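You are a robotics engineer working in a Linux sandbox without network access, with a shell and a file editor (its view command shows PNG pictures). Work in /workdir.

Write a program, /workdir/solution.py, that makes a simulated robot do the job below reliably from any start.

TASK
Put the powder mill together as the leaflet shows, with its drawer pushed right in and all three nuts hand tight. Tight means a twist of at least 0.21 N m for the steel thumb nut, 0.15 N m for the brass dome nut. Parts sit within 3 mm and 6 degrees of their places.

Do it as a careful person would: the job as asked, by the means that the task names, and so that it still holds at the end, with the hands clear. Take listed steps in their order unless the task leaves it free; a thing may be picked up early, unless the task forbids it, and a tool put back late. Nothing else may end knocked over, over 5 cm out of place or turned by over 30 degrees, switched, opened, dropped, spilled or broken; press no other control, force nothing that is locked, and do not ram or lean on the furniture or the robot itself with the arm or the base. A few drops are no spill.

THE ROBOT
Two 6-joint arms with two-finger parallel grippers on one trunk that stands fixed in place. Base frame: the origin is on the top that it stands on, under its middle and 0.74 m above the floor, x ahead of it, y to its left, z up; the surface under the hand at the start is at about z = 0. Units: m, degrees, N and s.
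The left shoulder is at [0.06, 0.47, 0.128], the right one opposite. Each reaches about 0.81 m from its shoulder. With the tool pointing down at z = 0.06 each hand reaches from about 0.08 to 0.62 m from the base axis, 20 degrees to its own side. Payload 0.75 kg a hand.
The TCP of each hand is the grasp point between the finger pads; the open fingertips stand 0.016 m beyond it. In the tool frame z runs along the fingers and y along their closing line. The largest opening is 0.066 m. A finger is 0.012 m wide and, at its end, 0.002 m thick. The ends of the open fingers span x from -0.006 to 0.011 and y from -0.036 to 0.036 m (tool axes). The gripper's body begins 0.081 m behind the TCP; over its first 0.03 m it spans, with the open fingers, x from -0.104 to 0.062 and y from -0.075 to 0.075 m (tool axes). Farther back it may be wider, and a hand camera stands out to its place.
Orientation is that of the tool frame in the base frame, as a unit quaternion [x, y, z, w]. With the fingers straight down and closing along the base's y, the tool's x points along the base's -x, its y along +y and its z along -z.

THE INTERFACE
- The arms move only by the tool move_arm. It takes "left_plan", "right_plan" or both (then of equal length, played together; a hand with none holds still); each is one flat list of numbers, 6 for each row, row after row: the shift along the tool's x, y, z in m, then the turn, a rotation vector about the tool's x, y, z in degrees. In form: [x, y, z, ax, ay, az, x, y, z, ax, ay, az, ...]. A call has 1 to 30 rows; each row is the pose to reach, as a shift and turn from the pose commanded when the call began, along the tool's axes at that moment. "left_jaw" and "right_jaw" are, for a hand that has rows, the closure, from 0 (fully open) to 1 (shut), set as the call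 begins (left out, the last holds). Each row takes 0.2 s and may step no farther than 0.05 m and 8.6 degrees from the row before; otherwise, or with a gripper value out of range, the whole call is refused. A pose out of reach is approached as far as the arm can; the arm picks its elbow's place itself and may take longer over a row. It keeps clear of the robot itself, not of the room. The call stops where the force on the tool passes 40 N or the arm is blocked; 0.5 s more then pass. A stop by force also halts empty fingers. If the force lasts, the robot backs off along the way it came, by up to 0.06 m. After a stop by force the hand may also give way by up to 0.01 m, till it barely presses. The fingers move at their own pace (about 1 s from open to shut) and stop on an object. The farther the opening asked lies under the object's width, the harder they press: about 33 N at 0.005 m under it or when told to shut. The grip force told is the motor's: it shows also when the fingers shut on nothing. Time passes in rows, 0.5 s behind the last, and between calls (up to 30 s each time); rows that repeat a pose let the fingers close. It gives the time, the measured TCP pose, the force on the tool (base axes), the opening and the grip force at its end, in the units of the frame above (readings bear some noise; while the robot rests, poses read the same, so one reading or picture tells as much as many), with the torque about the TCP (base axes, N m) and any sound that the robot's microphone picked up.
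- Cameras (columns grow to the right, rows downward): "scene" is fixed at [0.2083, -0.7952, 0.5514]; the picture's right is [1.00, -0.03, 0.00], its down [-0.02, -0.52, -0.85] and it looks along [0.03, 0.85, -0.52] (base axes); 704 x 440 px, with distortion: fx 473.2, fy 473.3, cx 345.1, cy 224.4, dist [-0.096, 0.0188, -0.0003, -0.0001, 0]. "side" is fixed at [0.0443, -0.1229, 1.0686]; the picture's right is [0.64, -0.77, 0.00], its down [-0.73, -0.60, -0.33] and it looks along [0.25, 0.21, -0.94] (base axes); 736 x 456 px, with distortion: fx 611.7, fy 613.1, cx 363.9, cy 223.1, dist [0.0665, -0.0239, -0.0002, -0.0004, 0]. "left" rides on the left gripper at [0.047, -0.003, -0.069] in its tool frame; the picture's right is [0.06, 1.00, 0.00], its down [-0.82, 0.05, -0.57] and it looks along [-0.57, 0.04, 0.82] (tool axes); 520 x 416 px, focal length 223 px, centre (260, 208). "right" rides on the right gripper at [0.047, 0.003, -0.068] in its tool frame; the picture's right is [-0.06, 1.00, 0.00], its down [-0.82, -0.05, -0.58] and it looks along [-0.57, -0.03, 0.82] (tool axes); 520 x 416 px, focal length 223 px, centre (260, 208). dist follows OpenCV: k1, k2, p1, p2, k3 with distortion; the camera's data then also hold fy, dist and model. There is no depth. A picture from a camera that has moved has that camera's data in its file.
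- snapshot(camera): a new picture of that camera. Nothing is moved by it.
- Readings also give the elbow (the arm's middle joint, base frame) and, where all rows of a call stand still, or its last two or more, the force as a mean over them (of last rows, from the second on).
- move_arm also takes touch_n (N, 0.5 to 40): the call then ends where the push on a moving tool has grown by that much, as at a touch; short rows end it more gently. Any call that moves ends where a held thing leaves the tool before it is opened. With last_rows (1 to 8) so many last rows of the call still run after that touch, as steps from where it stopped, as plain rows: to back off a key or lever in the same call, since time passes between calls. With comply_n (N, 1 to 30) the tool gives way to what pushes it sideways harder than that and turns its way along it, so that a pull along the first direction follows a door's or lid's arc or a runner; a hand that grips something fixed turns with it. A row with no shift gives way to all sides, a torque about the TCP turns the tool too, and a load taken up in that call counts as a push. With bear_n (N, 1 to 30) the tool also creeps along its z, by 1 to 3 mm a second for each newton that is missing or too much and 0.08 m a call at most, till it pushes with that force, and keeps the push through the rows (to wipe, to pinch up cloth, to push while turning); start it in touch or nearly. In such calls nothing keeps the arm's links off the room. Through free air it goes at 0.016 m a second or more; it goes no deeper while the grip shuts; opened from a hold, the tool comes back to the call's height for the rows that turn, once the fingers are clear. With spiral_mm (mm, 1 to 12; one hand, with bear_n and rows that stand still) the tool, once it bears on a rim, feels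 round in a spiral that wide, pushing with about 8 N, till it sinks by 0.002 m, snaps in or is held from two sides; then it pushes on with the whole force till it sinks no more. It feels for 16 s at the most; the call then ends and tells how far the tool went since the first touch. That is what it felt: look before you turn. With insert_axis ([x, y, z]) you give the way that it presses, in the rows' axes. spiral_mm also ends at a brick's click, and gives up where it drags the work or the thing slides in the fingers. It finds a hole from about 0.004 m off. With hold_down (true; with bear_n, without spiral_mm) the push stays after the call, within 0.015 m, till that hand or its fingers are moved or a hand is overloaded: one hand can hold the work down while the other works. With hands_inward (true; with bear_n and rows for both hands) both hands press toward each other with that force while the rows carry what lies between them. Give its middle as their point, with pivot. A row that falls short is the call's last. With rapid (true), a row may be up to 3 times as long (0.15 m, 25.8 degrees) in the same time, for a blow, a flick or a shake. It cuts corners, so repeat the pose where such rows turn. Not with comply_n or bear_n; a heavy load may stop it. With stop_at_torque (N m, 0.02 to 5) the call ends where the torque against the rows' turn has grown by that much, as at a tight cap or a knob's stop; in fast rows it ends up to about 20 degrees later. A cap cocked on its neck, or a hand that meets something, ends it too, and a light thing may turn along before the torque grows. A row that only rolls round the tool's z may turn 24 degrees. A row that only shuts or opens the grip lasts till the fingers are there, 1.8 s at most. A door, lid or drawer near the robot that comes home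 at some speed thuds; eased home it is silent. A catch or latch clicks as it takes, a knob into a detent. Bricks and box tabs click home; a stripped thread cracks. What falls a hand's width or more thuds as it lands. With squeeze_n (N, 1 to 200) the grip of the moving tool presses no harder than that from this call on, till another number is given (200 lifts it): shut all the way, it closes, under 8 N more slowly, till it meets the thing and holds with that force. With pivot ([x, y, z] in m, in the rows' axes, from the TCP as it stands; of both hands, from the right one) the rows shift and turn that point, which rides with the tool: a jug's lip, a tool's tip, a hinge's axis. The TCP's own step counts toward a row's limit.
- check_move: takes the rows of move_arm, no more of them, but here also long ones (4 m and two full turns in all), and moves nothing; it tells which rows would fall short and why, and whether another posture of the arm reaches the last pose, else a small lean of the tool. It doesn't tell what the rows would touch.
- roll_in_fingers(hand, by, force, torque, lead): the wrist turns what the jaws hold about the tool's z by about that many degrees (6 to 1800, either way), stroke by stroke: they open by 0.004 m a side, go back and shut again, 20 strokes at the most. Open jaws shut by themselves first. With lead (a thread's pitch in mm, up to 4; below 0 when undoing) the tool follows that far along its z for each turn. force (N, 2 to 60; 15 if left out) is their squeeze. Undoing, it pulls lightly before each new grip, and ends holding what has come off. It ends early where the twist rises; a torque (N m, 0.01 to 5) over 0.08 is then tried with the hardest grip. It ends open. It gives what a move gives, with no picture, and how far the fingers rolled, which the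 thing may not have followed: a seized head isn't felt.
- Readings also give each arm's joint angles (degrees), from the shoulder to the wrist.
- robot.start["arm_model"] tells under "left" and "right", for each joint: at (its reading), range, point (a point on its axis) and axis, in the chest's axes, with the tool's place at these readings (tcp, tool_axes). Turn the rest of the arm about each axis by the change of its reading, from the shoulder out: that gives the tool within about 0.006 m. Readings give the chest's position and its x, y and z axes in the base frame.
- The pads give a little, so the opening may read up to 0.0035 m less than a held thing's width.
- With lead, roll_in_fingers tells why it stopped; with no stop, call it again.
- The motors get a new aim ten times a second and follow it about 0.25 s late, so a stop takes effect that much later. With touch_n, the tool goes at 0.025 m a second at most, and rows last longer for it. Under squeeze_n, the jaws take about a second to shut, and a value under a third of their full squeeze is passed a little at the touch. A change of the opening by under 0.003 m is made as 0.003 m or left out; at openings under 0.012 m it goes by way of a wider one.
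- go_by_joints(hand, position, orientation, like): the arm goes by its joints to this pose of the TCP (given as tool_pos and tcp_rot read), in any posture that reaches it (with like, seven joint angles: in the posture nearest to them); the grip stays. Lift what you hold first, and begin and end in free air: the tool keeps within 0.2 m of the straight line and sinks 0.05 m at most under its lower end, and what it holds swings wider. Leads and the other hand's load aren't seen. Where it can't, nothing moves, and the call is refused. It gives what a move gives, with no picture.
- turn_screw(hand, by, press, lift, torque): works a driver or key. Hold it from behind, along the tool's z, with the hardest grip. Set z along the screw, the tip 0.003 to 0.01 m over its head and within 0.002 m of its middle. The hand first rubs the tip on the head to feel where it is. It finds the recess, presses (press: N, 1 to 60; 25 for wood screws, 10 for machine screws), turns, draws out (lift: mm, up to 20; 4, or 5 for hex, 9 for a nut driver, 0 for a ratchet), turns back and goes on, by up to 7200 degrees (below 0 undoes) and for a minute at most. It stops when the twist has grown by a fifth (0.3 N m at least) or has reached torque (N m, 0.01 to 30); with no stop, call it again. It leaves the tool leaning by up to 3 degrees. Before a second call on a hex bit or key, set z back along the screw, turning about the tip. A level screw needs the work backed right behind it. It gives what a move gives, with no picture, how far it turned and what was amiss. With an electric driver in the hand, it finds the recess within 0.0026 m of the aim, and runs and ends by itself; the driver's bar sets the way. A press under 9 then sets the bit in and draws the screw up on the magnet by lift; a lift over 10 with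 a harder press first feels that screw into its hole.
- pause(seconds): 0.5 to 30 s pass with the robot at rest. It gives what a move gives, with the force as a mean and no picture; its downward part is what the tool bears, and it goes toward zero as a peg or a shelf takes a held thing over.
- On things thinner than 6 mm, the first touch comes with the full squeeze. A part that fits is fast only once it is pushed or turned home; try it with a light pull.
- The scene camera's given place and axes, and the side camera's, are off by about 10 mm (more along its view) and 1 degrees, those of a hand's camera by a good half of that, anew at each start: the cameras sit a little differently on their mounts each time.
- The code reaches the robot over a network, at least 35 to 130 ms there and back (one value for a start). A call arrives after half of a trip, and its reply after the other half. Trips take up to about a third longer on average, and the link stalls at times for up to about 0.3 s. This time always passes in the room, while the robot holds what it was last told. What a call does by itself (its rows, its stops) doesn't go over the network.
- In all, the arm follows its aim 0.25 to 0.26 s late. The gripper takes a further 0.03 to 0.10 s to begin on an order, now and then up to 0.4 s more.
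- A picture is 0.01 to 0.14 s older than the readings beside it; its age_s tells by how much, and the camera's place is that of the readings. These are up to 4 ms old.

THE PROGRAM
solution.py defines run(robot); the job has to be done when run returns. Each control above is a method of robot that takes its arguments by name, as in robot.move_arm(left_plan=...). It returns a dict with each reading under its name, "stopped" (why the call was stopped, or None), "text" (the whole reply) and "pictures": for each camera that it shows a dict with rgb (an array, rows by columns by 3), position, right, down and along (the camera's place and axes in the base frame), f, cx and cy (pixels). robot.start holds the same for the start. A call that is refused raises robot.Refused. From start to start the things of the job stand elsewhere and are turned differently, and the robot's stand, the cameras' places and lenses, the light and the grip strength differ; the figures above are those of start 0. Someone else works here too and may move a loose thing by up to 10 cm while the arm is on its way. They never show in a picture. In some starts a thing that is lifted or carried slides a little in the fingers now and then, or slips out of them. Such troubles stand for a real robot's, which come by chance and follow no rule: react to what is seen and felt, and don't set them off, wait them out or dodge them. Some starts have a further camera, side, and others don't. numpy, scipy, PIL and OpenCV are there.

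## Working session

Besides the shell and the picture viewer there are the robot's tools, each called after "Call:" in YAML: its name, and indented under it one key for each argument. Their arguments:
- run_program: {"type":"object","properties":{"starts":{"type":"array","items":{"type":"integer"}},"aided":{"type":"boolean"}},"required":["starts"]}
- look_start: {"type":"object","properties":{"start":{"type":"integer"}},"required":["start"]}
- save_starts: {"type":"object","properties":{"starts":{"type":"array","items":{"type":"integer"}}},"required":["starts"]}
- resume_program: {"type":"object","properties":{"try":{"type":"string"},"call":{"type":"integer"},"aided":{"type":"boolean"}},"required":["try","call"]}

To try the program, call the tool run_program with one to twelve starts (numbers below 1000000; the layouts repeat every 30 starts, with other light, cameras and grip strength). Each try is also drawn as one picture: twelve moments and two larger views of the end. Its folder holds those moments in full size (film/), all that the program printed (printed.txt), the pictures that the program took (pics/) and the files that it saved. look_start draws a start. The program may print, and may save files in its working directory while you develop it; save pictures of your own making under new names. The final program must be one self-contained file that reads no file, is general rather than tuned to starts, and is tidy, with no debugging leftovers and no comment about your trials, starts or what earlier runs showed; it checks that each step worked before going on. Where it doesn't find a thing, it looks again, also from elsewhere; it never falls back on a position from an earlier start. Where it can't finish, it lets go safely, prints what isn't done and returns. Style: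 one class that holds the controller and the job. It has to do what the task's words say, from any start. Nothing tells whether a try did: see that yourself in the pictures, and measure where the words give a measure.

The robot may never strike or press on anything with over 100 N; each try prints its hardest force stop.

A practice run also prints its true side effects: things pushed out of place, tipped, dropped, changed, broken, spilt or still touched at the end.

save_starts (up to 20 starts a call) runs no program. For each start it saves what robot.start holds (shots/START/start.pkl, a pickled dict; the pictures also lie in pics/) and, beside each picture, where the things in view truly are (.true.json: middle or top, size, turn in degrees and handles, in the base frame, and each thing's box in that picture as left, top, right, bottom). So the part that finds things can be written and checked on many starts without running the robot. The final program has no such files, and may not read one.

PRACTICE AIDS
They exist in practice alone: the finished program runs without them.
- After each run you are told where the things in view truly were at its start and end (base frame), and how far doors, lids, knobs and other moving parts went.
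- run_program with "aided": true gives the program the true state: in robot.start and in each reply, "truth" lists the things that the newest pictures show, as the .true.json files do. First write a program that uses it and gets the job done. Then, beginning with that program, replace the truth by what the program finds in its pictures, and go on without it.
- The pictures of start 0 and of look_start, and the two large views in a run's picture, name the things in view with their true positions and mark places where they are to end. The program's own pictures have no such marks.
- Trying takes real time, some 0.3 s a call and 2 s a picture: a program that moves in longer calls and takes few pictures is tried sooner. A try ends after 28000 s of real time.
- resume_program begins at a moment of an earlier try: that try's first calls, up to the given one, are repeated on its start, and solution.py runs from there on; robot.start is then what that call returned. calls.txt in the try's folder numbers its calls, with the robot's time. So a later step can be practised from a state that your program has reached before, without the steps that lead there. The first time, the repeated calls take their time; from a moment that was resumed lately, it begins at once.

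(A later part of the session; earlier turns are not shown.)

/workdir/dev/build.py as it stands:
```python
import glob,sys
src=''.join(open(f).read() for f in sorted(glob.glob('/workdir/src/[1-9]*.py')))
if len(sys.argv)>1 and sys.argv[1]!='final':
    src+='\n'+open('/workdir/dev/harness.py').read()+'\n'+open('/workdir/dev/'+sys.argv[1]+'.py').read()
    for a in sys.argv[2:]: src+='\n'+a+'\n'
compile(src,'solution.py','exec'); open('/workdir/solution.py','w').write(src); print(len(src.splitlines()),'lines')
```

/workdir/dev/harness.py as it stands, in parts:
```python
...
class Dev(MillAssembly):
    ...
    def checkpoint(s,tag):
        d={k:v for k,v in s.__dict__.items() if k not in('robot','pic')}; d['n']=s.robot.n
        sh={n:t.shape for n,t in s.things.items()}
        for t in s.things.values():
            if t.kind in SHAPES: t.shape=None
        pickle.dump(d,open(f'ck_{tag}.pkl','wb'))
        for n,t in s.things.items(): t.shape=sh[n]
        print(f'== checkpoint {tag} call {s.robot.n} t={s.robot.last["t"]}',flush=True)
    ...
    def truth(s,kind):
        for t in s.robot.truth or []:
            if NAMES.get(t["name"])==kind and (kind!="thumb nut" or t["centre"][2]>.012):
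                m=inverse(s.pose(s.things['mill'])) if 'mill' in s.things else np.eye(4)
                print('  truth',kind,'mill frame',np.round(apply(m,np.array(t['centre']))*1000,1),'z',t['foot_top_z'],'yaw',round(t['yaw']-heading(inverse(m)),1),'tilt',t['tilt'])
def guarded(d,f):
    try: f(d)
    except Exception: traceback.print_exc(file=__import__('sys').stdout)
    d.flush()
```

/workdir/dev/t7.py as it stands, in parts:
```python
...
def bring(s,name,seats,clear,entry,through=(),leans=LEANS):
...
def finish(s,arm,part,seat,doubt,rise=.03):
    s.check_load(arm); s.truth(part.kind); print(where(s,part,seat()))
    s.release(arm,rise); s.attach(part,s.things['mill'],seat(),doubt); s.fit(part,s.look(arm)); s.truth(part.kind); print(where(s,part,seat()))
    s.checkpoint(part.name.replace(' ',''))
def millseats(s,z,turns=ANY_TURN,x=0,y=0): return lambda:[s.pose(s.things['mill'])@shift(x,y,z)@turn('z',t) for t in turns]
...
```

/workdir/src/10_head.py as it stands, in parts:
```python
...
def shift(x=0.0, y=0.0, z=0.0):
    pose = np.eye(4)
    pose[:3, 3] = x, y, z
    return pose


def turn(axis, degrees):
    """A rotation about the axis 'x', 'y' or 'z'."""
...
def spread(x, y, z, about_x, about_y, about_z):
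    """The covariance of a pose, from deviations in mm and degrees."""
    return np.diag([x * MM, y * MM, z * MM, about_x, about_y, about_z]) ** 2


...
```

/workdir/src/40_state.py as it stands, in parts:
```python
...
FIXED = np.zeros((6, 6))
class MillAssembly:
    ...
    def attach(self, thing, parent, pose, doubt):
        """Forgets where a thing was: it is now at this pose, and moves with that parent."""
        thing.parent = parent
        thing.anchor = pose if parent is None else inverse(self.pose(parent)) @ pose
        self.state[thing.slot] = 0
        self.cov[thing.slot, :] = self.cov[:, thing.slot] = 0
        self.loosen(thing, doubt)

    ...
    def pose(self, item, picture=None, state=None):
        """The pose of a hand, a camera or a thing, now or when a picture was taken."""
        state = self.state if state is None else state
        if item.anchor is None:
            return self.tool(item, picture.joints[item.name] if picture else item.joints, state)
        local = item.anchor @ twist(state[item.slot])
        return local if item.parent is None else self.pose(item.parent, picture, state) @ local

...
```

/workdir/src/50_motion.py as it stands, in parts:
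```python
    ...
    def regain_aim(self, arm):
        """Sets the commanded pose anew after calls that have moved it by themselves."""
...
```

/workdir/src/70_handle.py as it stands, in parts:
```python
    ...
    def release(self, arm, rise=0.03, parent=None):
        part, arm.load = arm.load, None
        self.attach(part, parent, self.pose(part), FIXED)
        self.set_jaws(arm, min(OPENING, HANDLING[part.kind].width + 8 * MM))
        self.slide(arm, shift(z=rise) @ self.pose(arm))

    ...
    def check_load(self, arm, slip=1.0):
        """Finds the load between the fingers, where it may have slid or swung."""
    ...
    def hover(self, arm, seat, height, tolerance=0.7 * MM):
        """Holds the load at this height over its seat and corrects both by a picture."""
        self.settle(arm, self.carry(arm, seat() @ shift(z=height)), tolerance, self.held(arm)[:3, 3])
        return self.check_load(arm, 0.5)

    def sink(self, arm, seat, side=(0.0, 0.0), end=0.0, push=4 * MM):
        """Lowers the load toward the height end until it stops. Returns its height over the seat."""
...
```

Call:
resume_program:
  try: "015_start2"
  call: 213
  aided: true

```text
start 2: the program ran to its end; ended at 311 s after 37 calls; force stops 0; side effects: mill nut is still touched; picture: runs/017_start2/film.png
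truly, at the start (base frame, m): powder drawer middle [0.134, -0.027, 0.017], turned -61.0 degrees; ring burr middle [0.322, 0.042, 0.011], turned -147.0 degrees; burr spindle middle [0.346, 0.176, 0.078], turned -86.0 degrees; brass hopper middle [0.44, 0.283, 0.027], turned -1.0 degrees; green bridge bar middle [0.207, -0.223, 0.006], turned -48.0 degrees; cream spacer collar middle [0.15, -0.13, 0.009], turned -96.0 degrees; red crank middle [0.415, -0.107, 0.022], turned -105.0 degrees; steel thumb nut middle [0.287, -0.193, 0.007], turned 0.0 degrees; steel thumb nut middle [0.323, -0.239, 0.007], turned 173.0 degrees; brass dome nut middle [0.4, -0.298, 0.011], turned 16.0 degrees; mould leaflet middle [0.511, 0.625, 0.133], turned -86.0 degrees; pale mould half middle [0.273, 0.432, 0.023], turned 9.0 degrees; red spring clip middle [0.318, 0.345, 0.016], turned -91.0 degrees; red spring clip middle [0.224, 0.338, 0.016], turned -79.0 degrees; mill leaflet middle [0.603, -0.105, 0.133], turned -87.0 degrees; dark mould half middle [0.245, 0.781, 0.023], turned 0.0 degrees
truly, at the end (base frame, m): powder drawer middle [0.134, -0.027, 0.017], turned -61.0 degrees; ring burr middle [0.328, -0.1, 0.073], turned -158.0 degrees; burr spindle middle [0.328, -0.101, 0.12], turned 63.0 degrees; brass hopper middle [0.328, -0.101, 0.097], turned 143.0 degrees; green bridge bar middle [0.328, -0.1, 0.136], turned -85.0 degrees; cream spacer collar middle [0.15, -0.13, 0.009], turned -96.0 degrees; red crank middle [0.415, -0.107, 0.022], turned -105.0 degrees; steel thumb nut middle [0.287, -0.193, 0.007], turned 0.0 degrees; steel thumb nut middle [0.332, -0.153, 0.149], turned -69.0 degrees; brass dome nut middle [0.4, -0.298, 0.011], turned 16.0 degrees; pale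 mould half middle [0.273, 0.432, 0.023], turned 9.0 degrees; mill leaflet middle [0.603, -0.105, 0.133], turned -87.0 degrees; red spring clip middle [0.318, 0.345, 0.016], turned -91.0 degrees; red spring clip middle [0.224, 0.338, 0.016], turned -79.0 degrees; mould leaflet middle [0.511, 0.625, 0.133], turned -86.0 degrees; dark mould half middle [0.245, 0.781, 0.023], turned 0.0 degrees
-0.09559405490015652
  #217 move_arm {'stopped': 'stopped in row 11 (right hand): the torque grew by the amount asked; the commanded pose is now the measured one', 'stopped in row 11 (right hand)': 'the torque grew by the amount asked; the commanded pose is now the measured one'}
roll -70.23077611118791 0.2060162163731508 [(0.142, -57.0)]
== checkpoint snug call 218 t=294.1
roll -70.3 lag 2.06 tw -0.238 [(0.142, -57.0)] 27.0
roll -68.1 lag 1.83 tw -0.236 [(0.142, -58.0)] 27.6
roll -66.1 lag 1.88 tw -0.186 [(0.142, -59.0)] 26.9
roll -64.0 lag 1.81 tw -0.175 [(0.142, -59.0)] 27.1
roll -61.9 lag 1.69 tw -0.117 [(0.142, -59.0)] 27.4
roll -59.9 lag 1.67 tw -0.151 [(0.142, -59.0)] 27.1
roll -58.2 lag 1.97 tw -0.223 [(0.142, -59.0)] 27.2
roll -56.1 lag 1.89 tw -0.302 [(0.142, -60.0)] 27.2
roll -54.1 lag 1.87 tw -0.277 [(0.142, -61.0)] 26.9
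roll -52.6 lag 2.39 tw -0.378 [(0.142, -62.0)] 27.1
roll -45.1 lag 2.82 tw -0.485 [(0.142, -67.0)] 27.6
roll -36.8 lag 2.58 tw -0.473 [(0.142, -69.0)] 27.5
roll -28.7 lag 2.50 tw -0.310 [(0.142, -69.0)] 27.3
roll -21.4 lag 3.22 tw -0.536 [(0.142, -69.0)] 27.2
roll -12.5 lag 2.30 tw -0.324 [(0.142, -69.0)] 27.1
roll -4.9 lag 2.71 tw -0.407 [(0.142, -69.0)] 27.1
```

```bash
cd /workdir/dev; cp t6.py t7.py; cat >> t7.py <<'E'
def job(s):
    arm=s.arms[1]; mill=s.things['mill']; s.release(arm,.04); s.regain_aim(arm)
    s.attach(s.things['thumb nut 2'],mill,s.pose(mill)@shift(0,-.052,.142),FIXED)
    sp=s.things['spindle']; s.attach(sp,mill,s.pose(mill)@shift(z=.05)@turn('z',59),spread(.2,.2,0,.3,.3,0))
    arm,part,seat=bring(s,'collar',millseats(s,.142),.057,.049,['spindle'])
    s.hover(arm,seat,.04)
    s.sink(arm,seat())
    finish(s,arm,part,seat,spread(.6,.6,1,.5,.5,0),.055)
    s.truth('spindle')
    arm,part,seat=bring(s,'crank',millseats(s,.160,[59+60*k for k in range(6)]),.04,.031,['spindle'])
    s.hover(arm,seat,.022)
    s.checkpoint('crankhover')
    s.sink(arm,seat()); s.check_load(arm); s.truth('crank'); s.truth('spindle')
    s.checkpoint('cranksunk')
def run(robot): guarded(Dev(robot),job)
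E
python build.py t7 "RESUME='/workdir/runs/017_start2/ck_snug.pkl'"
```

```text
1084 lines
```

Call:
resume_program:
  try: "017_start2"
  call: 218
  aided: true

```text
start 2: the program ran to its end; ended at 370 s after 64 calls; force stops 0; side effects: mill crank is still touched; picture: runs/018_start2/film.png
truly, at the start (base frame, m): powder drawer middle [0.134, -0.027, 0.017], turned -61.0 degrees; ring burr middle [0.322, 0.042, 0.011], turned -147.0 degrees; burr spindle middle [0.346, 0.176, 0.078], turned -86.0 degrees; brass hopper middle [0.44, 0.283, 0.027], turned -1.0 degrees; green bridge bar middle [0.207, -0.223, 0.006], turned -48.0 degrees; cream spacer collar middle [0.15, -0.13, 0.009], turned -96.0 degrees; red crank middle [0.415, -0.107, 0.022], turned -105.0 degrees; steel thumb nut middle [0.287, -0.193, 0.007], turned 0.0 degrees; steel thumb nut middle [0.323, -0.239, 0.007], turned 173.0 degrees; brass dome nut middle [0.4, -0.298, 0.011], turned 16.0 degrees; mould leaflet middle [0.511, 0.625, 0.133], turned -86.0 degrees; pale mould half middle [0.273, 0.432, 0.023], turned 9.0 degrees; red spring clip middle [0.318, 0.345, 0.016], turned -91.0 degrees; red spring clip middle [0.224, 0.338, 0.016], turned -79.0 degrees; mill leaflet middle [0.603, -0.105, 0.133], turned -87.0 degrees; dark mould half middle [0.245, 0.781, 0.023], turned 0.0 degrees
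truly, at the end (base frame, m): powder drawer middle [0.134, -0.027, 0.017], turned -61.0 degrees; ring burr middle [0.328, -0.1, 0.073], turned -158.0 degrees; burr spindle middle [0.328, -0.101, 0.12], turned 62.0 degrees; brass hopper middle [0.328, -0.101, 0.097], turned 143.0 degrees; green bridge bar middle [0.328, -0.1, 0.136], turned -85.0 degrees; cream spacer collar middle [0.328, -0.1, 0.151], turned -86.0 degrees; red crank middle [0.347, -0.133, 0.184], turned -58.0 degrees; steel thumb nut middle [0.287, -0.193, 0.007], turned 0.0 degrees; steel thumb nut middle [0.332, -0.153, 0.149], turned -57.0 degrees; brass dome nut middle [0.4, -0.298, 0.011], turned 16.0 degrees; mill leaflet middle [0.603, -0.105, 0.133], turned -87.0 degrees
r True a=0.59 s=0.1 n=154 d=[-0.  0.  0.  0. -0. -0.]
   sink [-0.  -0.9 37.9 -0.2  0.   0.1] 37.4 [10.7, 16.4, 6.8]
   sink [-0.1 -0.1 33.4  0.2 -0.  -0.3] 32.4 [9.7, 17.1, 5.9]
   sink [ 0.4 -0.9 28.1 -0.2  0.  -0.1] 27.4 [10.6, 16.8, 6.4]
   sink [ 0.   1.4 20.9  0.3  0.2  0.2] 22.4 [11.8, 17.4, 5.8]
   sink [-0.3 -0.4 18.  -0.   0.2 -0. ] 17.4 [10.0, 15.4, 5.6]
   sink [-0.2 -0.1 11.3  0.2 -0.1 -0.4] 12.4 [10.5, 17.2, 5.5]
   sink [-0.8 -0.2  7.6  0.1  0.1  0.2] 7.4 [3.4, 3.9, 6.6]
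   sink [ 0.  -0.3  3.2  0.1 -0.  -0.1] 2.4 [2.6, 2.2, 6.7]
   sink [-0.3 -0.2  1.7  0.1 -0.  -0.2] -2.6 [6.6, 10.0, 17.1]
  #251 fit collar True a=0.55 s=1.3 n=100 d=[ 0.3  0.   0.1  0.  -2.5  0. ]
  truth collar mill frame [  0.3   0.9 151. ] z [0.142, 0.16] yaw -90.2 tilt 0
[ 0.2 -0.4  1.8  0.1 -2.6 -0.1]
  #254 fit collar True a=0.70 s=1.0 n=105 d=[ 0.1 -0.3  0.9  0.1 -0.1 -0. ]
  truth collar mill frame [  0.3   0.9 151. ] z [0.142, 0.16] yaw -90.2 tilt 0
[ 0.1 -0.2  0.8  0.1 -0.1  0. ]
== checkpoint collar call 254 t=329.4
  truth spindle mill frame [  0.3   0.9 120. ] z [0.05, 0.191] yaw 58.8 tilt 0
crank left 7.0 40 0 4
  #257 fit crank True a=0.64 s=1.0 n=344 d=[ 0.   0.   0.2  0.1 -0.   0.1]
  #259 fit crank True a=0.60 s=0.5 n=368 d=[-0.3  0.1  0.   0.  -0.   0. ]
   grip crank 0.0234 [ 0.36 -1.42 -0.42 -0.22  0.09  0.39]
  #263 fit crank True a=0.59 s=2.2 n=303 d=[ 0.5 -0.4  2.  -1.  -0.4  0.7]
  truth crank mill frame [ 85.6 -11.5  45. ] z [0.022, 0.068] yaw -110.2 tilt 1
   est [424.02 -69.5   21.52] 2.413559357827164
  #266 fit crank True a=0.60 s=1.2 n=310 d=[-0.1 -0.2  0.6 -0.8  0.4  0.3]
  #271 fit crank True a=0.57 s=0.9 n=313 d=[-0.2 -0.1  0.1 -0.4  0.5  0.1]
  truth crank mill frame [ 14.8 -34.3 216. ] z [0.194, 0.239] yaw -63.3 tilt 1
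[-0.3 -2.9 34.7 -1.   0.5 -0.2]
  #276 fit crank True a=0.60 s=0.6 n=310 d=[ 0.  -0.1  0.1 -0.3 -0.2  0. ]
== checkpoint crankhover call 276 t=364.2
   sink [ 0.1  0.9 18.  -0.   0.  -0. ] 18.2 [0.6, -4.0, 6.1]
   sink [ 0.3  0.3 12.2  0.1 -0.   0.1] 13.2 [2.0, -4.4, 5.3]
   sink [ 0.5 -0.2  7.8  0.1 -0.1 -0.1] 8.2 [1.6, -4.4, 7.3]
   sink [ 0.4 -0.1  5.8  0.3 -0.1  0.1] 3.2 [2.4, -2.3, 9.8]
   sink [ 0.7  0.1  2.2 -0.4 -0.5  0.2] -1.8 [2.2, -6.7, 12.3]
  #282 fit crank True a=0.59 s=0.6 n=294 d=[ 0.1 -0.1  0.1 -0.4  0.2  0. ]
  truth crank mill frame [ 16.8 -33.5 184. ] z [0.161, 0.207] yaw -62.3 tilt 2
  truth spindle mill frame [  0.3  -0.1 120. ] z [0.05, 0.191] yaw 57.7 tilt 0
== checkpoint cranksunk call 282 t=370.0
```

```bash
cd /workdir; cat $(ls -d runs/* | tail -1)/printed.txt | cut -c1-150 | head -40
```

```text
collar right 1.3 0 165 5
  #223 fit collar True a=0.84 s=1.5 n=149 d=[-0.4  0.4  0.4  0.1 -0.  -0. ]
  #225 fit collar True a=0.73 s=1.4 n=186 d=[-0.1  0.   0.3  0.   0.  -0. ]
   grip collar 0.0229 [ 0.97 -1.25 -0.01  0.19 -0.02  0.19]
  #229 fit collar True a=0.60 s=2.1 n=153 d=[-0.4 -0.1  1.5 -0.3 -3.4  0. ]
  truth collar mill frame [-178.4  -15.9   45. ] z [0.036, 0.054] yaw -100.3 tilt 0
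   est [ 150.02 -130.42   37.57] 3.26534341896819
  #231 fit collar True a=0.60 s=0.4 n=154 d=[-0.1  0.   0.2  0.1 -0.1 -0. ]
  #236 fit collar True a=0.61 s=0.1 n=155 d=[-0.  0.  0.  0.  0. -0.]
  truth collar mill frame [  0.3   0.9 202. ] z [0.192, 0.212] yaw -90.2 tilt 4
[-0.2  0.1 52.5  0.2  0.2 -0. ]
  #241 fit collar True a=0.59 s=0.1 n=154 d=[-0.  0.  0.  0. -0. -0.]
   sink [-0.  -0.9 37.9 -0.2  0.   0.1] 37.4 [10.7, 16.4, 6.8]
   sink [-0.1 -0.1 33.4  0.2 -0.  -0.3] 32.4 [9.7, 17.1, 5.9]
   sink [ 0.4 -0.9 28.1 -0.2  0.  -0.1] 27.4 [10.6, 16.8, 6.4]
   sink [ 0.   1.4 20.9  0.3  0.2  0.2] 22.4 [11.8, 17.4, 5.8]
   sink [-0.3 -0.4 18.  -0.   0.2 -0. ] 17.4 [10.0, 15.4, 5.6]
   sink [-0.2 -0.1 11.3  0.2 -0.1 -0.4] 12.4 [10.5, 17.2, 5.5]
   sink [-0.8 -0.2  7.6  0.1  0.1  0.2] 7.4 [3.4, 3.9, 6.6]
   sink [ 0.  -0.3  3.2  0.1 -0.  -0.1] 2.4 [2.6, 2.2, 6.7]
   sink [-0.3 -0.2  1.7  0.1 -0.  -0.2] -2.6 [6.6, 10.0, 17.1]
  #251 fit collar True a=0.55 s=1.3 n=100 d=[ 0.3  0.   0.1  0.  -2.5  0. ]
  truth collar mill frame [  0.3   0.9 151. ] z [0.142, 0.16] yaw -90.2 tilt 0
[ 0.2 -0.4  1.8  0.1 -2.6 -0.1]
  #254 fit collar True a=0.70 s=1.0 n=105 d=[ 0.1 -0.3  0.9  0.1 -0.1 -0. ]
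  truth collar mill frame [  0.3   0.9 151. ] z [0.142, 0.16] yaw -90.2 tilt 0
[ 0.1 -0.2  0.8  0.1 -0.1  0. ]
== checkpoint collar call 254 t=329.4
  truth spindle mill frame [  0.3   0.9 120. ] z [0.05, 0.191] yaw 58.8 tilt 0
crank left 7.0 40 0 4
  #257 fit crank True a=0.64 s=1.0 n=344 d=[ 0.   0.   0.2  0.1 -0.   0.1]
  #259 fit crank True a=0.60 s=0.5 n=368 d=[-0.3  0.1  0.   0.  -0.   0. ]
   grip crank 0.0234 [ 0.36 -1.42 -0.42 -0.22  0.09  0.39]
  #263 fit crank True a=0.59 s=2.2 n=303 d=[ 0.5 -0.4  2.  -1.  -0.4  0.7]
  truth crank mill frame [ 85.6 -11.5  45. ] z [0.022, 0.068] yaw -110.2 tilt 1
   est [424.02 -69.5   21.52] 2.413559357827164
  #266 fit crank True a=0.60 s=1.2 n=310 d=[-0.1 -0.2  0.6 -0.8  0.4  0.3]
  #271 fit crank True a=0.57 s=0.9 n=313 d=[-0.2 -0.1  0.1 -0.4  0.5  0.1]
  truth crank mill frame [ 14.8 -34.3 216. ] z [0.194, 0.239] yaw -63.3 tilt 1
[-0.3 -2.9 34.7 -1.   0.5 -0.2]
```

```bash
cd /workdir; ls; wc -l src/*.py dev/*.py; cat src/10_head.py src/20_shapes.py
```

```text
dev
pics
runs
shots
solution.py
src
start0
tmp
   145 src/10_head.py
   187 src/20_shapes.py
   121 src/30_vision.py
    28 src/35_map.py
    43 src/36_parts.py
   179 src/40_state.py
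    88 src/50_motion.py
   114 src/60_plan.py
    74 src/70_handle.py
    37 dev/base.py
     6 dev/build.py
    14 dev/chk0.py
    39 dev/ex2.py
    51 dev/fing.py
    65 dev/fing2.py
    72 dev/fitgeo.py
    48 dev/fitgeo2.py
     7 dev/fix1.py
     9 dev/fix2.py
    27 dev/geo.py
    68 dev/harness.py
    26 dev/kerr.py
    41 dev/kin.py
    27 dev/lay.py
    20 dev/lens.py
    15 dev/lib.py
    15 dev/mont.py
    11 dev/ov.py
    29 dev/rough.py
    38 dev/t1.py
    19 dev/t2.py
    16 dev/t3.py
    27 dev/t4.py
    33 dev/t5.py
    18 dev/t6.py
    33 dev/t7.py
   148 dev/vis.py
     7 dev/zoom.py
  1945 total
"""Puts the powder mill together with two arms and their hand cameras.

One Kalman filter holds the errors of both arms, the mounts of their cameras and the pose of
every thing. It is fed by fitting the edges of known shapes to the pictures; the mill, which is
screwed to the bench, serves as the calibration target. Grasps and paths are chosen against a
height map of the bench. Lengths are in metres and angles in degrees; shapes are drawn in mm.
"""
import itertools
from types import SimpleNamespace as Record

import cv2
import numpy as np
from scipy.linalg import block_diag
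from scipy.ndimage import gaussian_filter1d
from scipy.sparse.csgraph import dijkstra
from scipy.spatial.transform import Rotation

MM = 0.001


# ---------------------------------------------------------------------------- poses

def shift(x=0.0, y=0.0, z=0.0):
    pose = np.eye(4)
    pose[:3, 3] = x, y, z
    return pose


def turn(axis, degrees):
    """A rotation about the axis 'x', 'y' or 'z'."""
    i, j = {'x': (1, 2), 'y': (2, 0), 'z': (0, 1)}[axis]
    pose = np.eye(4)
    pose[i, i] = pose[j, j] = np.cos(np.radians(degrees))
    pose[j, i] = np.sin(np.radians(degrees))
    pose[i, j] = -pose[j, i]
    return pose


def twist(vector):
    """The pose for a shift and a rotation vector."""
    pose = shift(*vector[:3])
    pose[:3, :3] = cv2.Rodrigues(np.radians(vector[3:]))[0]
    return pose


def untwist(pose):
    return np.r_[pose[:3, 3], Rotation.from_matrix(pose[:3, :3]).as_rotvec(degrees=True)]


def inverse(pose):
    return np.linalg.inv(pose)


def apply(pose, points):
    return points @ pose[:3, :3].T + pose[:3, 3]


def heading(pose):
    """The direction of a pose's x axis on the bench."""
    return np.degrees(np.arctan2(pose[1, 0], pose[0, 0]))


def tilt(pose):
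    """The angle between a pose's z axis and the vertical."""
    return np.degrees(np.arccos(np.clip(pose[2, 2], -1, 1)))


def gap(a, b):
    """How far apart two poses are, with a turn counted by the arc at 0.1 m."""
    return np.linalg.norm(a[:3, 3] - b[:3, 3]) + 0.07 * np.linalg.norm(a[:3, :3] - b[:3, :3])


def spread(x, y, z, about_x, about_y, about_z):
    """The covariance of a pose, from deviations in mm and degrees."""
    return np.diag([x * MM, y * MM, z * MM, about_x, about_y, about_z]) ** 2


def spread_of(pose, covariance):
    """The covariance of a pose that rides on a frame with the given covariance."""
    back = pose[:3, :3].T
    lever = np.radians(np.cross(np.eye(3), pose[:3, 3]).T)
    carry = np.block([[back, back @ lever], [np.zeros((3, 3)), back]])
    return carry @ covariance @ carry.T


# ---------------------------------------------------------------------------- the arms

SIDES = {'left': 1, 'right': -1}
SHOULDER = np.array([0.06, 0.47, 0.128])
UPPER_ARM = np.array([0.0596, 0.0, 0.3])
FOREARM = 0.3
HAND = 0.1997
JOINT_RANGE = np.array([[-171, 171], [-100, 66], [22, 174], [-170, 170], [-100, 122], [-170, 170]])
JOINT_PLAY = np.array([0.17, 0.8, 0.48, 0.22, 0.22, 0.2])
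OPENING = 0.066
FINGERTIP = 0.016
PAD = shift(x=3 * MM, z=9 * MM)
DOWN = turn('y', 180)


def shoulder(side):
    return SHOULDER * [1, side, 1]


def arm_links(side, joints):
    """The poses of the elbow, the wrist and the TCP."""
    waist, lift, bend, swivel, pitch, roll = joints
    elbow = (shift(*shoulder(side)) @ turn('z', -side * waist) @ turn('y', lift)
             @ shift(*UPPER_ARM) @ turn('y', bend))
    wrist = elbow @ shift(z=FOREARM) @ turn('z', -side * swivel) @ turn('y', pitch)
    return elbow, wrist, wrist @ turn('z', -side * roll) @ shift(z=HAND)


def arm_joints(side, tool):
    """The joint angles for a pose of the TCP; the elbow is straight where that is too far."""
    x, y, z = tool[:3, 3] - HAND * tool[:3, 2] - shoulder(side)
    upper, crook = np.linalg.norm(UPPER_ARM), np.arctan2(UPPER_ARM[0], UPPER_ARM[2])
    cosine = np.clip((x * x + y * y + z * z - upper ** 2 - FOREARM ** 2) / (2 * upper * FOREARM), -1, 1)
    fold = np.arccos(cosine)
    inner = np.arctan2(FOREARM * np.sin(fold), upper + FOREARM * cosine)
    waist, lift, bend = np.degrees(
        [np.arctan2(y, x), np.arctan2(np.hypot(x, y), z) - inner - crook, fold + crook])
    rest = (turn('z', waist) @ turn('y', lift + bend)).T @ tool
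    swivel, roll = np.degrees([np.arctan2(rest[1, 2], rest[0, 2]),
                               np.arctan2(rest[2, 1], -rest[2, 0])])
    return np.array([-side * waist, lift, bend, -side * swivel, tilt(rest), -side * roll])


def in_range(joints):
    return bool(np.all((joints > JOINT_RANGE[:, 0]) & (joints < JOINT_RANGE[:, 1])))


def subdivide(side, path, stride, swing):
    """A joint path with no step of the TCP longer than stride or wider than swing."""
    result = [path[0]]
    for start, end in zip(path, path[1:]):
        for count in itertools.count(1):
            piece = np.linspace(start, end, count + 1)
            tools = [arm_links(side, joints)[2] for joints in piece]
            steps = np.array([untwist(inverse(a) @ b) for a, b in zip(tools, tools[1:])])
            if np.all(np.linalg.norm(steps.reshape(-1, 2, 3), axis=2) < [stride, swing]):
                break
        result.extend(piece[1:])
    return result


# ---------------------------------------------------------------------------- shapes

EDGE_STEP = 0.8 * MM
SKIN_STEP = 1.5 * MM


def between(start, end, step):
    """Evenly spaced points from start to end, and the step from each to the next."""
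    count = max(2, round(np.linalg.norm(end - start) / step))
    stride = (end - start) / count
    return start + np.outer(np.arange(count) + 0.5, stride), np.tile(stride, (count, 1))


def around(radius, z, step):
    """The same for a circle about the z axis."""
    count = max(8, round(2 * np.pi * radius / step))
    angle = np.arange(count) * 2 * np.pi / count
    x, y = radius * np.cos(angle), radius * np.sin(angle)
    return np.c_[x, y, np.full(count, z)], np.c_[-y, x, np.zeros(count)] * 2 * np.pi / count


def line(*corners):
    """Edges on a surface, such as the rim of a recess."""
    corners = np.array(corners, float) * MM
    return Record(kind='mark', edges=[between(a, b, EDGE_STEP) for a, b in zip(corners, corners[1:])],
                  skin=[])


def loop(*corners):
    return line(*corners, corners[0])


def hole(radius, x, y, z):
    points, strides = around(radius * MM, z * MM, EDGE_STEP)
    return Record(kind='mark', edges=[(points + [x * MM, y * MM, 0], strides)], skin=[])


def block(x, y, z):
    """A box, given by its extent along each axis."""
    low, high = np.array([x, y, z], float).T * MM
    corners = np.array(list(itertools.product(x, y, z))) * MM
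    edges = [between(a, b, EDGE_STEP) for a, b in itertools.combinations(corners, 2)
             if np.count_nonzero(a - b) == 1]
    axes = [np.linspace(a, b, int((b - a) / SKIN_STEP) + 2) for a, b in zip(low, high)]
    grid = np.stack(np.meshgrid(*axes), -1).reshape(-1, 3)
    skin = grid[((grid == low) | (grid == high)).any(1)]
    return Record(kind='block', low=low, high=high, edges=edges, skin=[skin])


def lathe(*rows, at=np.eye(4)):
    """A turned body, given from below as rows of height, outer radius and bore radius."""
    rows = np.array(rows, float) * MM
    outside, inside = rows[:, [0, 1]], rows[::-1, [0, 2]]
    profile = np.vstack([outside, inside])
    profile = profile[np.any(profile != np.roll(profile, 1, 0), 1)]
    edges, skin = [], []
    for before, here, after in zip(np.roll(profile, 1, 0), profile, np.roll(profile, -1, 0)):
        a, b = here - before, after - here
        if here[1] > 0 and a @ b < 0.85 * np.linalg.norm(a) * np.linalg.norm(b):
            points, strides = around(here[1], here[0], EDGE_STEP)
            edges.append((apply(at, points), strides @ at[:3, :3].T))
        skin += [apply(at, around(radius, z, SKIN_STEP)[0])
                 for z, radius in [here, *between(here, after, SKIN_STEP)[0]]]
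    widest = rows[:, 1].max()
    return Record(kind='lathe', rows=rows, at=at, edges=edges, skin=skin,
                  low=np.array([-widest, -widest, rows[0, 0]]),
                  high=np.array([widest, widest, rows[-1, 0]]))


def shape(*pieces):
    points, strides = (np.vstack(part) for part in zip(*(e for p in pieces for e in p.edges)))
    return Record(solids=[p for p in pieces if p.kind != 'mark'], points=points, strides=strides,
                  skin=np.vstack([np.empty((0, 3))] + [s for p in pieces for s in p.skin]))


def contour(solid, eye):
    """The edges along which a turned body curves away from the eye."""
    x, y, height = apply(inverse(solid.at), eye)
    for (z0, r0, _), (z1, r1, _) in zip(solid.rows, solid.rows[1:]):
        if z1 - z0 < MM:
            continue
        cosine = (r0 + (r1 - r0) * (height - z0) / (z1 - z0)) / (np.hypot(x, y) + 1e-9)
        for sign in (1, -1) if abs(cosine) < 1 else ():
            angle = np.arctan2(y, x) + sign * np.arccos(cosine)
            ends = [[r * np.cos(angle), r * np.sin(angle), z] for r, z in ((r0, z0), (r1, z1))]
            yield between(*apply(solid.at, np.array(ends)), EDGE_STEP)


def hidden(body, points, eye):
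    """Which points lie behind a shape; all in the shape's own frame."""
    skin = 0.2 * MM
    result = np.zeros(len(points), bool)
    for solid in body.solids:
        start, end = points, eye
        if solid.kind == 'lathe':
            start, end = apply(inverse(solid.at), points), apply(inverse(solid.at), eye)
        ray = end - start + 1e-12
        near, far = (solid.low + skin - start) / ray, (solid.high - skin - start) / ray
        enter = np.maximum(np.minimum(near, far).max(1), 0)
        leave = np.minimum(np.maximum(near, far).min(1), 1)
        hit = enter < leave
        if solid.kind == 'lathe' and hit.any():
            along = np.linspace(enter[hit], leave[hit], 30, axis=1)
            probe = start[hit, None] + along[..., None] * ray[hit, None]
            radius = np.hypot(probe[..., 0], probe[..., 1])
            heights = solid.rows[:, 0] + 1e-7 * np.arange(len(solid.rows))
            outer, bore = (np.interp(probe[..., 2], heights, solid.rows[:, k]) for k in (1, 2))
            hit[hit] = ((radius < outer - skin) & ((radius > bore + skin) | (bore <= 0))).any(1)
        result |= hit
    return result


POST = 52
ALONG_X = turn('y', 90)
SHAPES = {
    'mill': shape(
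        block((-105, 60), (-70, 70), (0, 7.7)),
        block((-54, 55), (-64, 64), (43, 61.8)),
        lathe((61.8, 31, 23.5), (70, 31, 23.5)),
        hole(4.1, 0, 0, 61.8), hole(2.7, 12.5, 0, 61.8), hole(2.7, -12.5, 0, 61.8),
        *(piece for s in (1, -1) for piece in (
            block((-52, 52), sorted((32 * s, 60.5 * s)), (7.7, 43)),
            lathe((61.8, 6, 0), (130, 6, 0), (130, 3.9, 0), (156.5, 3.9, 0),
                  at=shift(y=s * POST * MM)),
            line((-12.3, 70 * s, 2), (-12.3, 92.3 * s, 2), (12.3, 92.3 * s, 2), (12.3, 70 * s, 2))))),
    'stand': shape(block((-20, 20), (-20, 20), (0, 20))),
    'drawer': shape(
        block((-43.6, 43.6), (-28, 28), (0, 33)),
        loop((-40.2, -24.6, 33), (40.2, -24.6, 33), (40.2, 24.6, 33), (-40.2, 24.6, 33)),
        lathe((-61, 8.8, 0), (-54, 8.8, 0), (-54, 3.5, 0), (-43.6, 3.5, 0),
              at=shift(z=18.6 * MM) @ ALONG_X)),
    'ring burr': shape(lathe((0, 23, 13.3), (22, 23, 17.6))),
    'spindle': shape(
        lathe((0, 3.7, 0), (13, 3.7, 0), (13, 11.7, 0), (35, 7.1, 0), (35, 6, 0), (110, 6, 0),
              (110, 5, 0), (127.4, 5, 0), (127.4, 3, 0), (141, 3, 0))),
    'hopper': shape(lathe((0, 26.6, 23.8), (14, 26.6, 23.8), (36, 43, 39.8), (54, 43, 39.8))),
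    'bridge bar': shape(
        block((-67, 67), (-11, 11), (0, 12)),
        hole(6.5, 0, 0, 12), hole(4.5, POST, 0, 12), hole(4.5, -POST, 0, 12)),
    'thumb nut': shape(lathe((0, 14, 3.9), (14, 14, 3.9))),
    'collar': shape(lathe((0, 12, 6.1), (18, 12, 6.1))),
    'crank': shape(
        block((-8, 84), (-11, 11), (0, 8.5)),
        lathe((8.5, 11, 5.3), (18, 11, 5.3)),
        lathe((8.5, 7.5, 0), (20, 10.9, 0), (38, 10.9, 0), (44, 6.5, 0), at=shift(x=74.7 * MM))),
    'dome nut': shape(
        lathe((0, 12.5, 0), (12, 12.5, 0), (12, 9.8, 0), (16.2, 8.9, 0), (19.7, 6.3, 0),
              (21.4, 3.4, 0), (22, 0, 0))),
}


def finger_edges(width):
    """The clearest edges of both fingers at this opening, in the tool's frame."""
    edges = [((-2.05, 0.25, 13), (-17.4, 4.44, -30)), ((9.16, 3.07, 13), (16.8, 19.5, -25)),
             ((1.42, 2.15, -5), (-7.56, 4.6, -30)), ((-0.5, -0.1, 15.1), (6, -0.05, 15.3))]
    return shape(*(line(*[(x, s * (y + width / 2 / MM), z) for x, y, z in edge])
                   for edge in edges for s in (1, -1)))


def finger_hull(width, side, heights, count=2):
    """Points on the wedge that encloses a finger, at these distances from its tip."""
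    points = []
    for up in heights:
        across = np.linspace(-2 - 0.37 * up, 9 + 0.22 * up, count)
        outward = np.linspace(0, 2.2 + 0.43 * up, count)
        points += [(x, side * (y + width / 2 / MM), FINGERTIP / MM - up)
                   for x in across for y in outward if x in across[[0, -1]] or y in outward[[0, -1]]]
    return np.array(points) * MM


def finger_points(width):
    heights = [0, 3, 6, 10, 14, 19, 25, 32, 40, 50, 60, 72, 85]
    return np.vstack([finger_hull(width, side, heights, 5) for side in (1, -1)])


def gripper_points(width):
    """Points on the fingers, the gripper's body and the wrist, in the tool's frame."""
    parts = [finger_points(width)]
    for x, y, levels in (((-106, 66), (-77, 77), (-76, -95, -115, -135)),
                         ((-60, 60), (-60, 60), (-160, -185, -210, -235))):
        grid = np.stack(np.meshgrid(np.linspace(*x, 19), np.linspace(*y, 17), levels), -1).reshape(-1, 3)
        outer = np.isin(grid[:, 0], x) | np.isin(grid[:, 1], y) | (grid[:, 2] == -76)
        parts.append(grid[outer] * MM)
    camera = itertools.product((32, 42, 52, 62), (-15, -5, 5, 15), (-56,))
    return np.vstack([*parts, np.array(list(camera)) * MM])
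```

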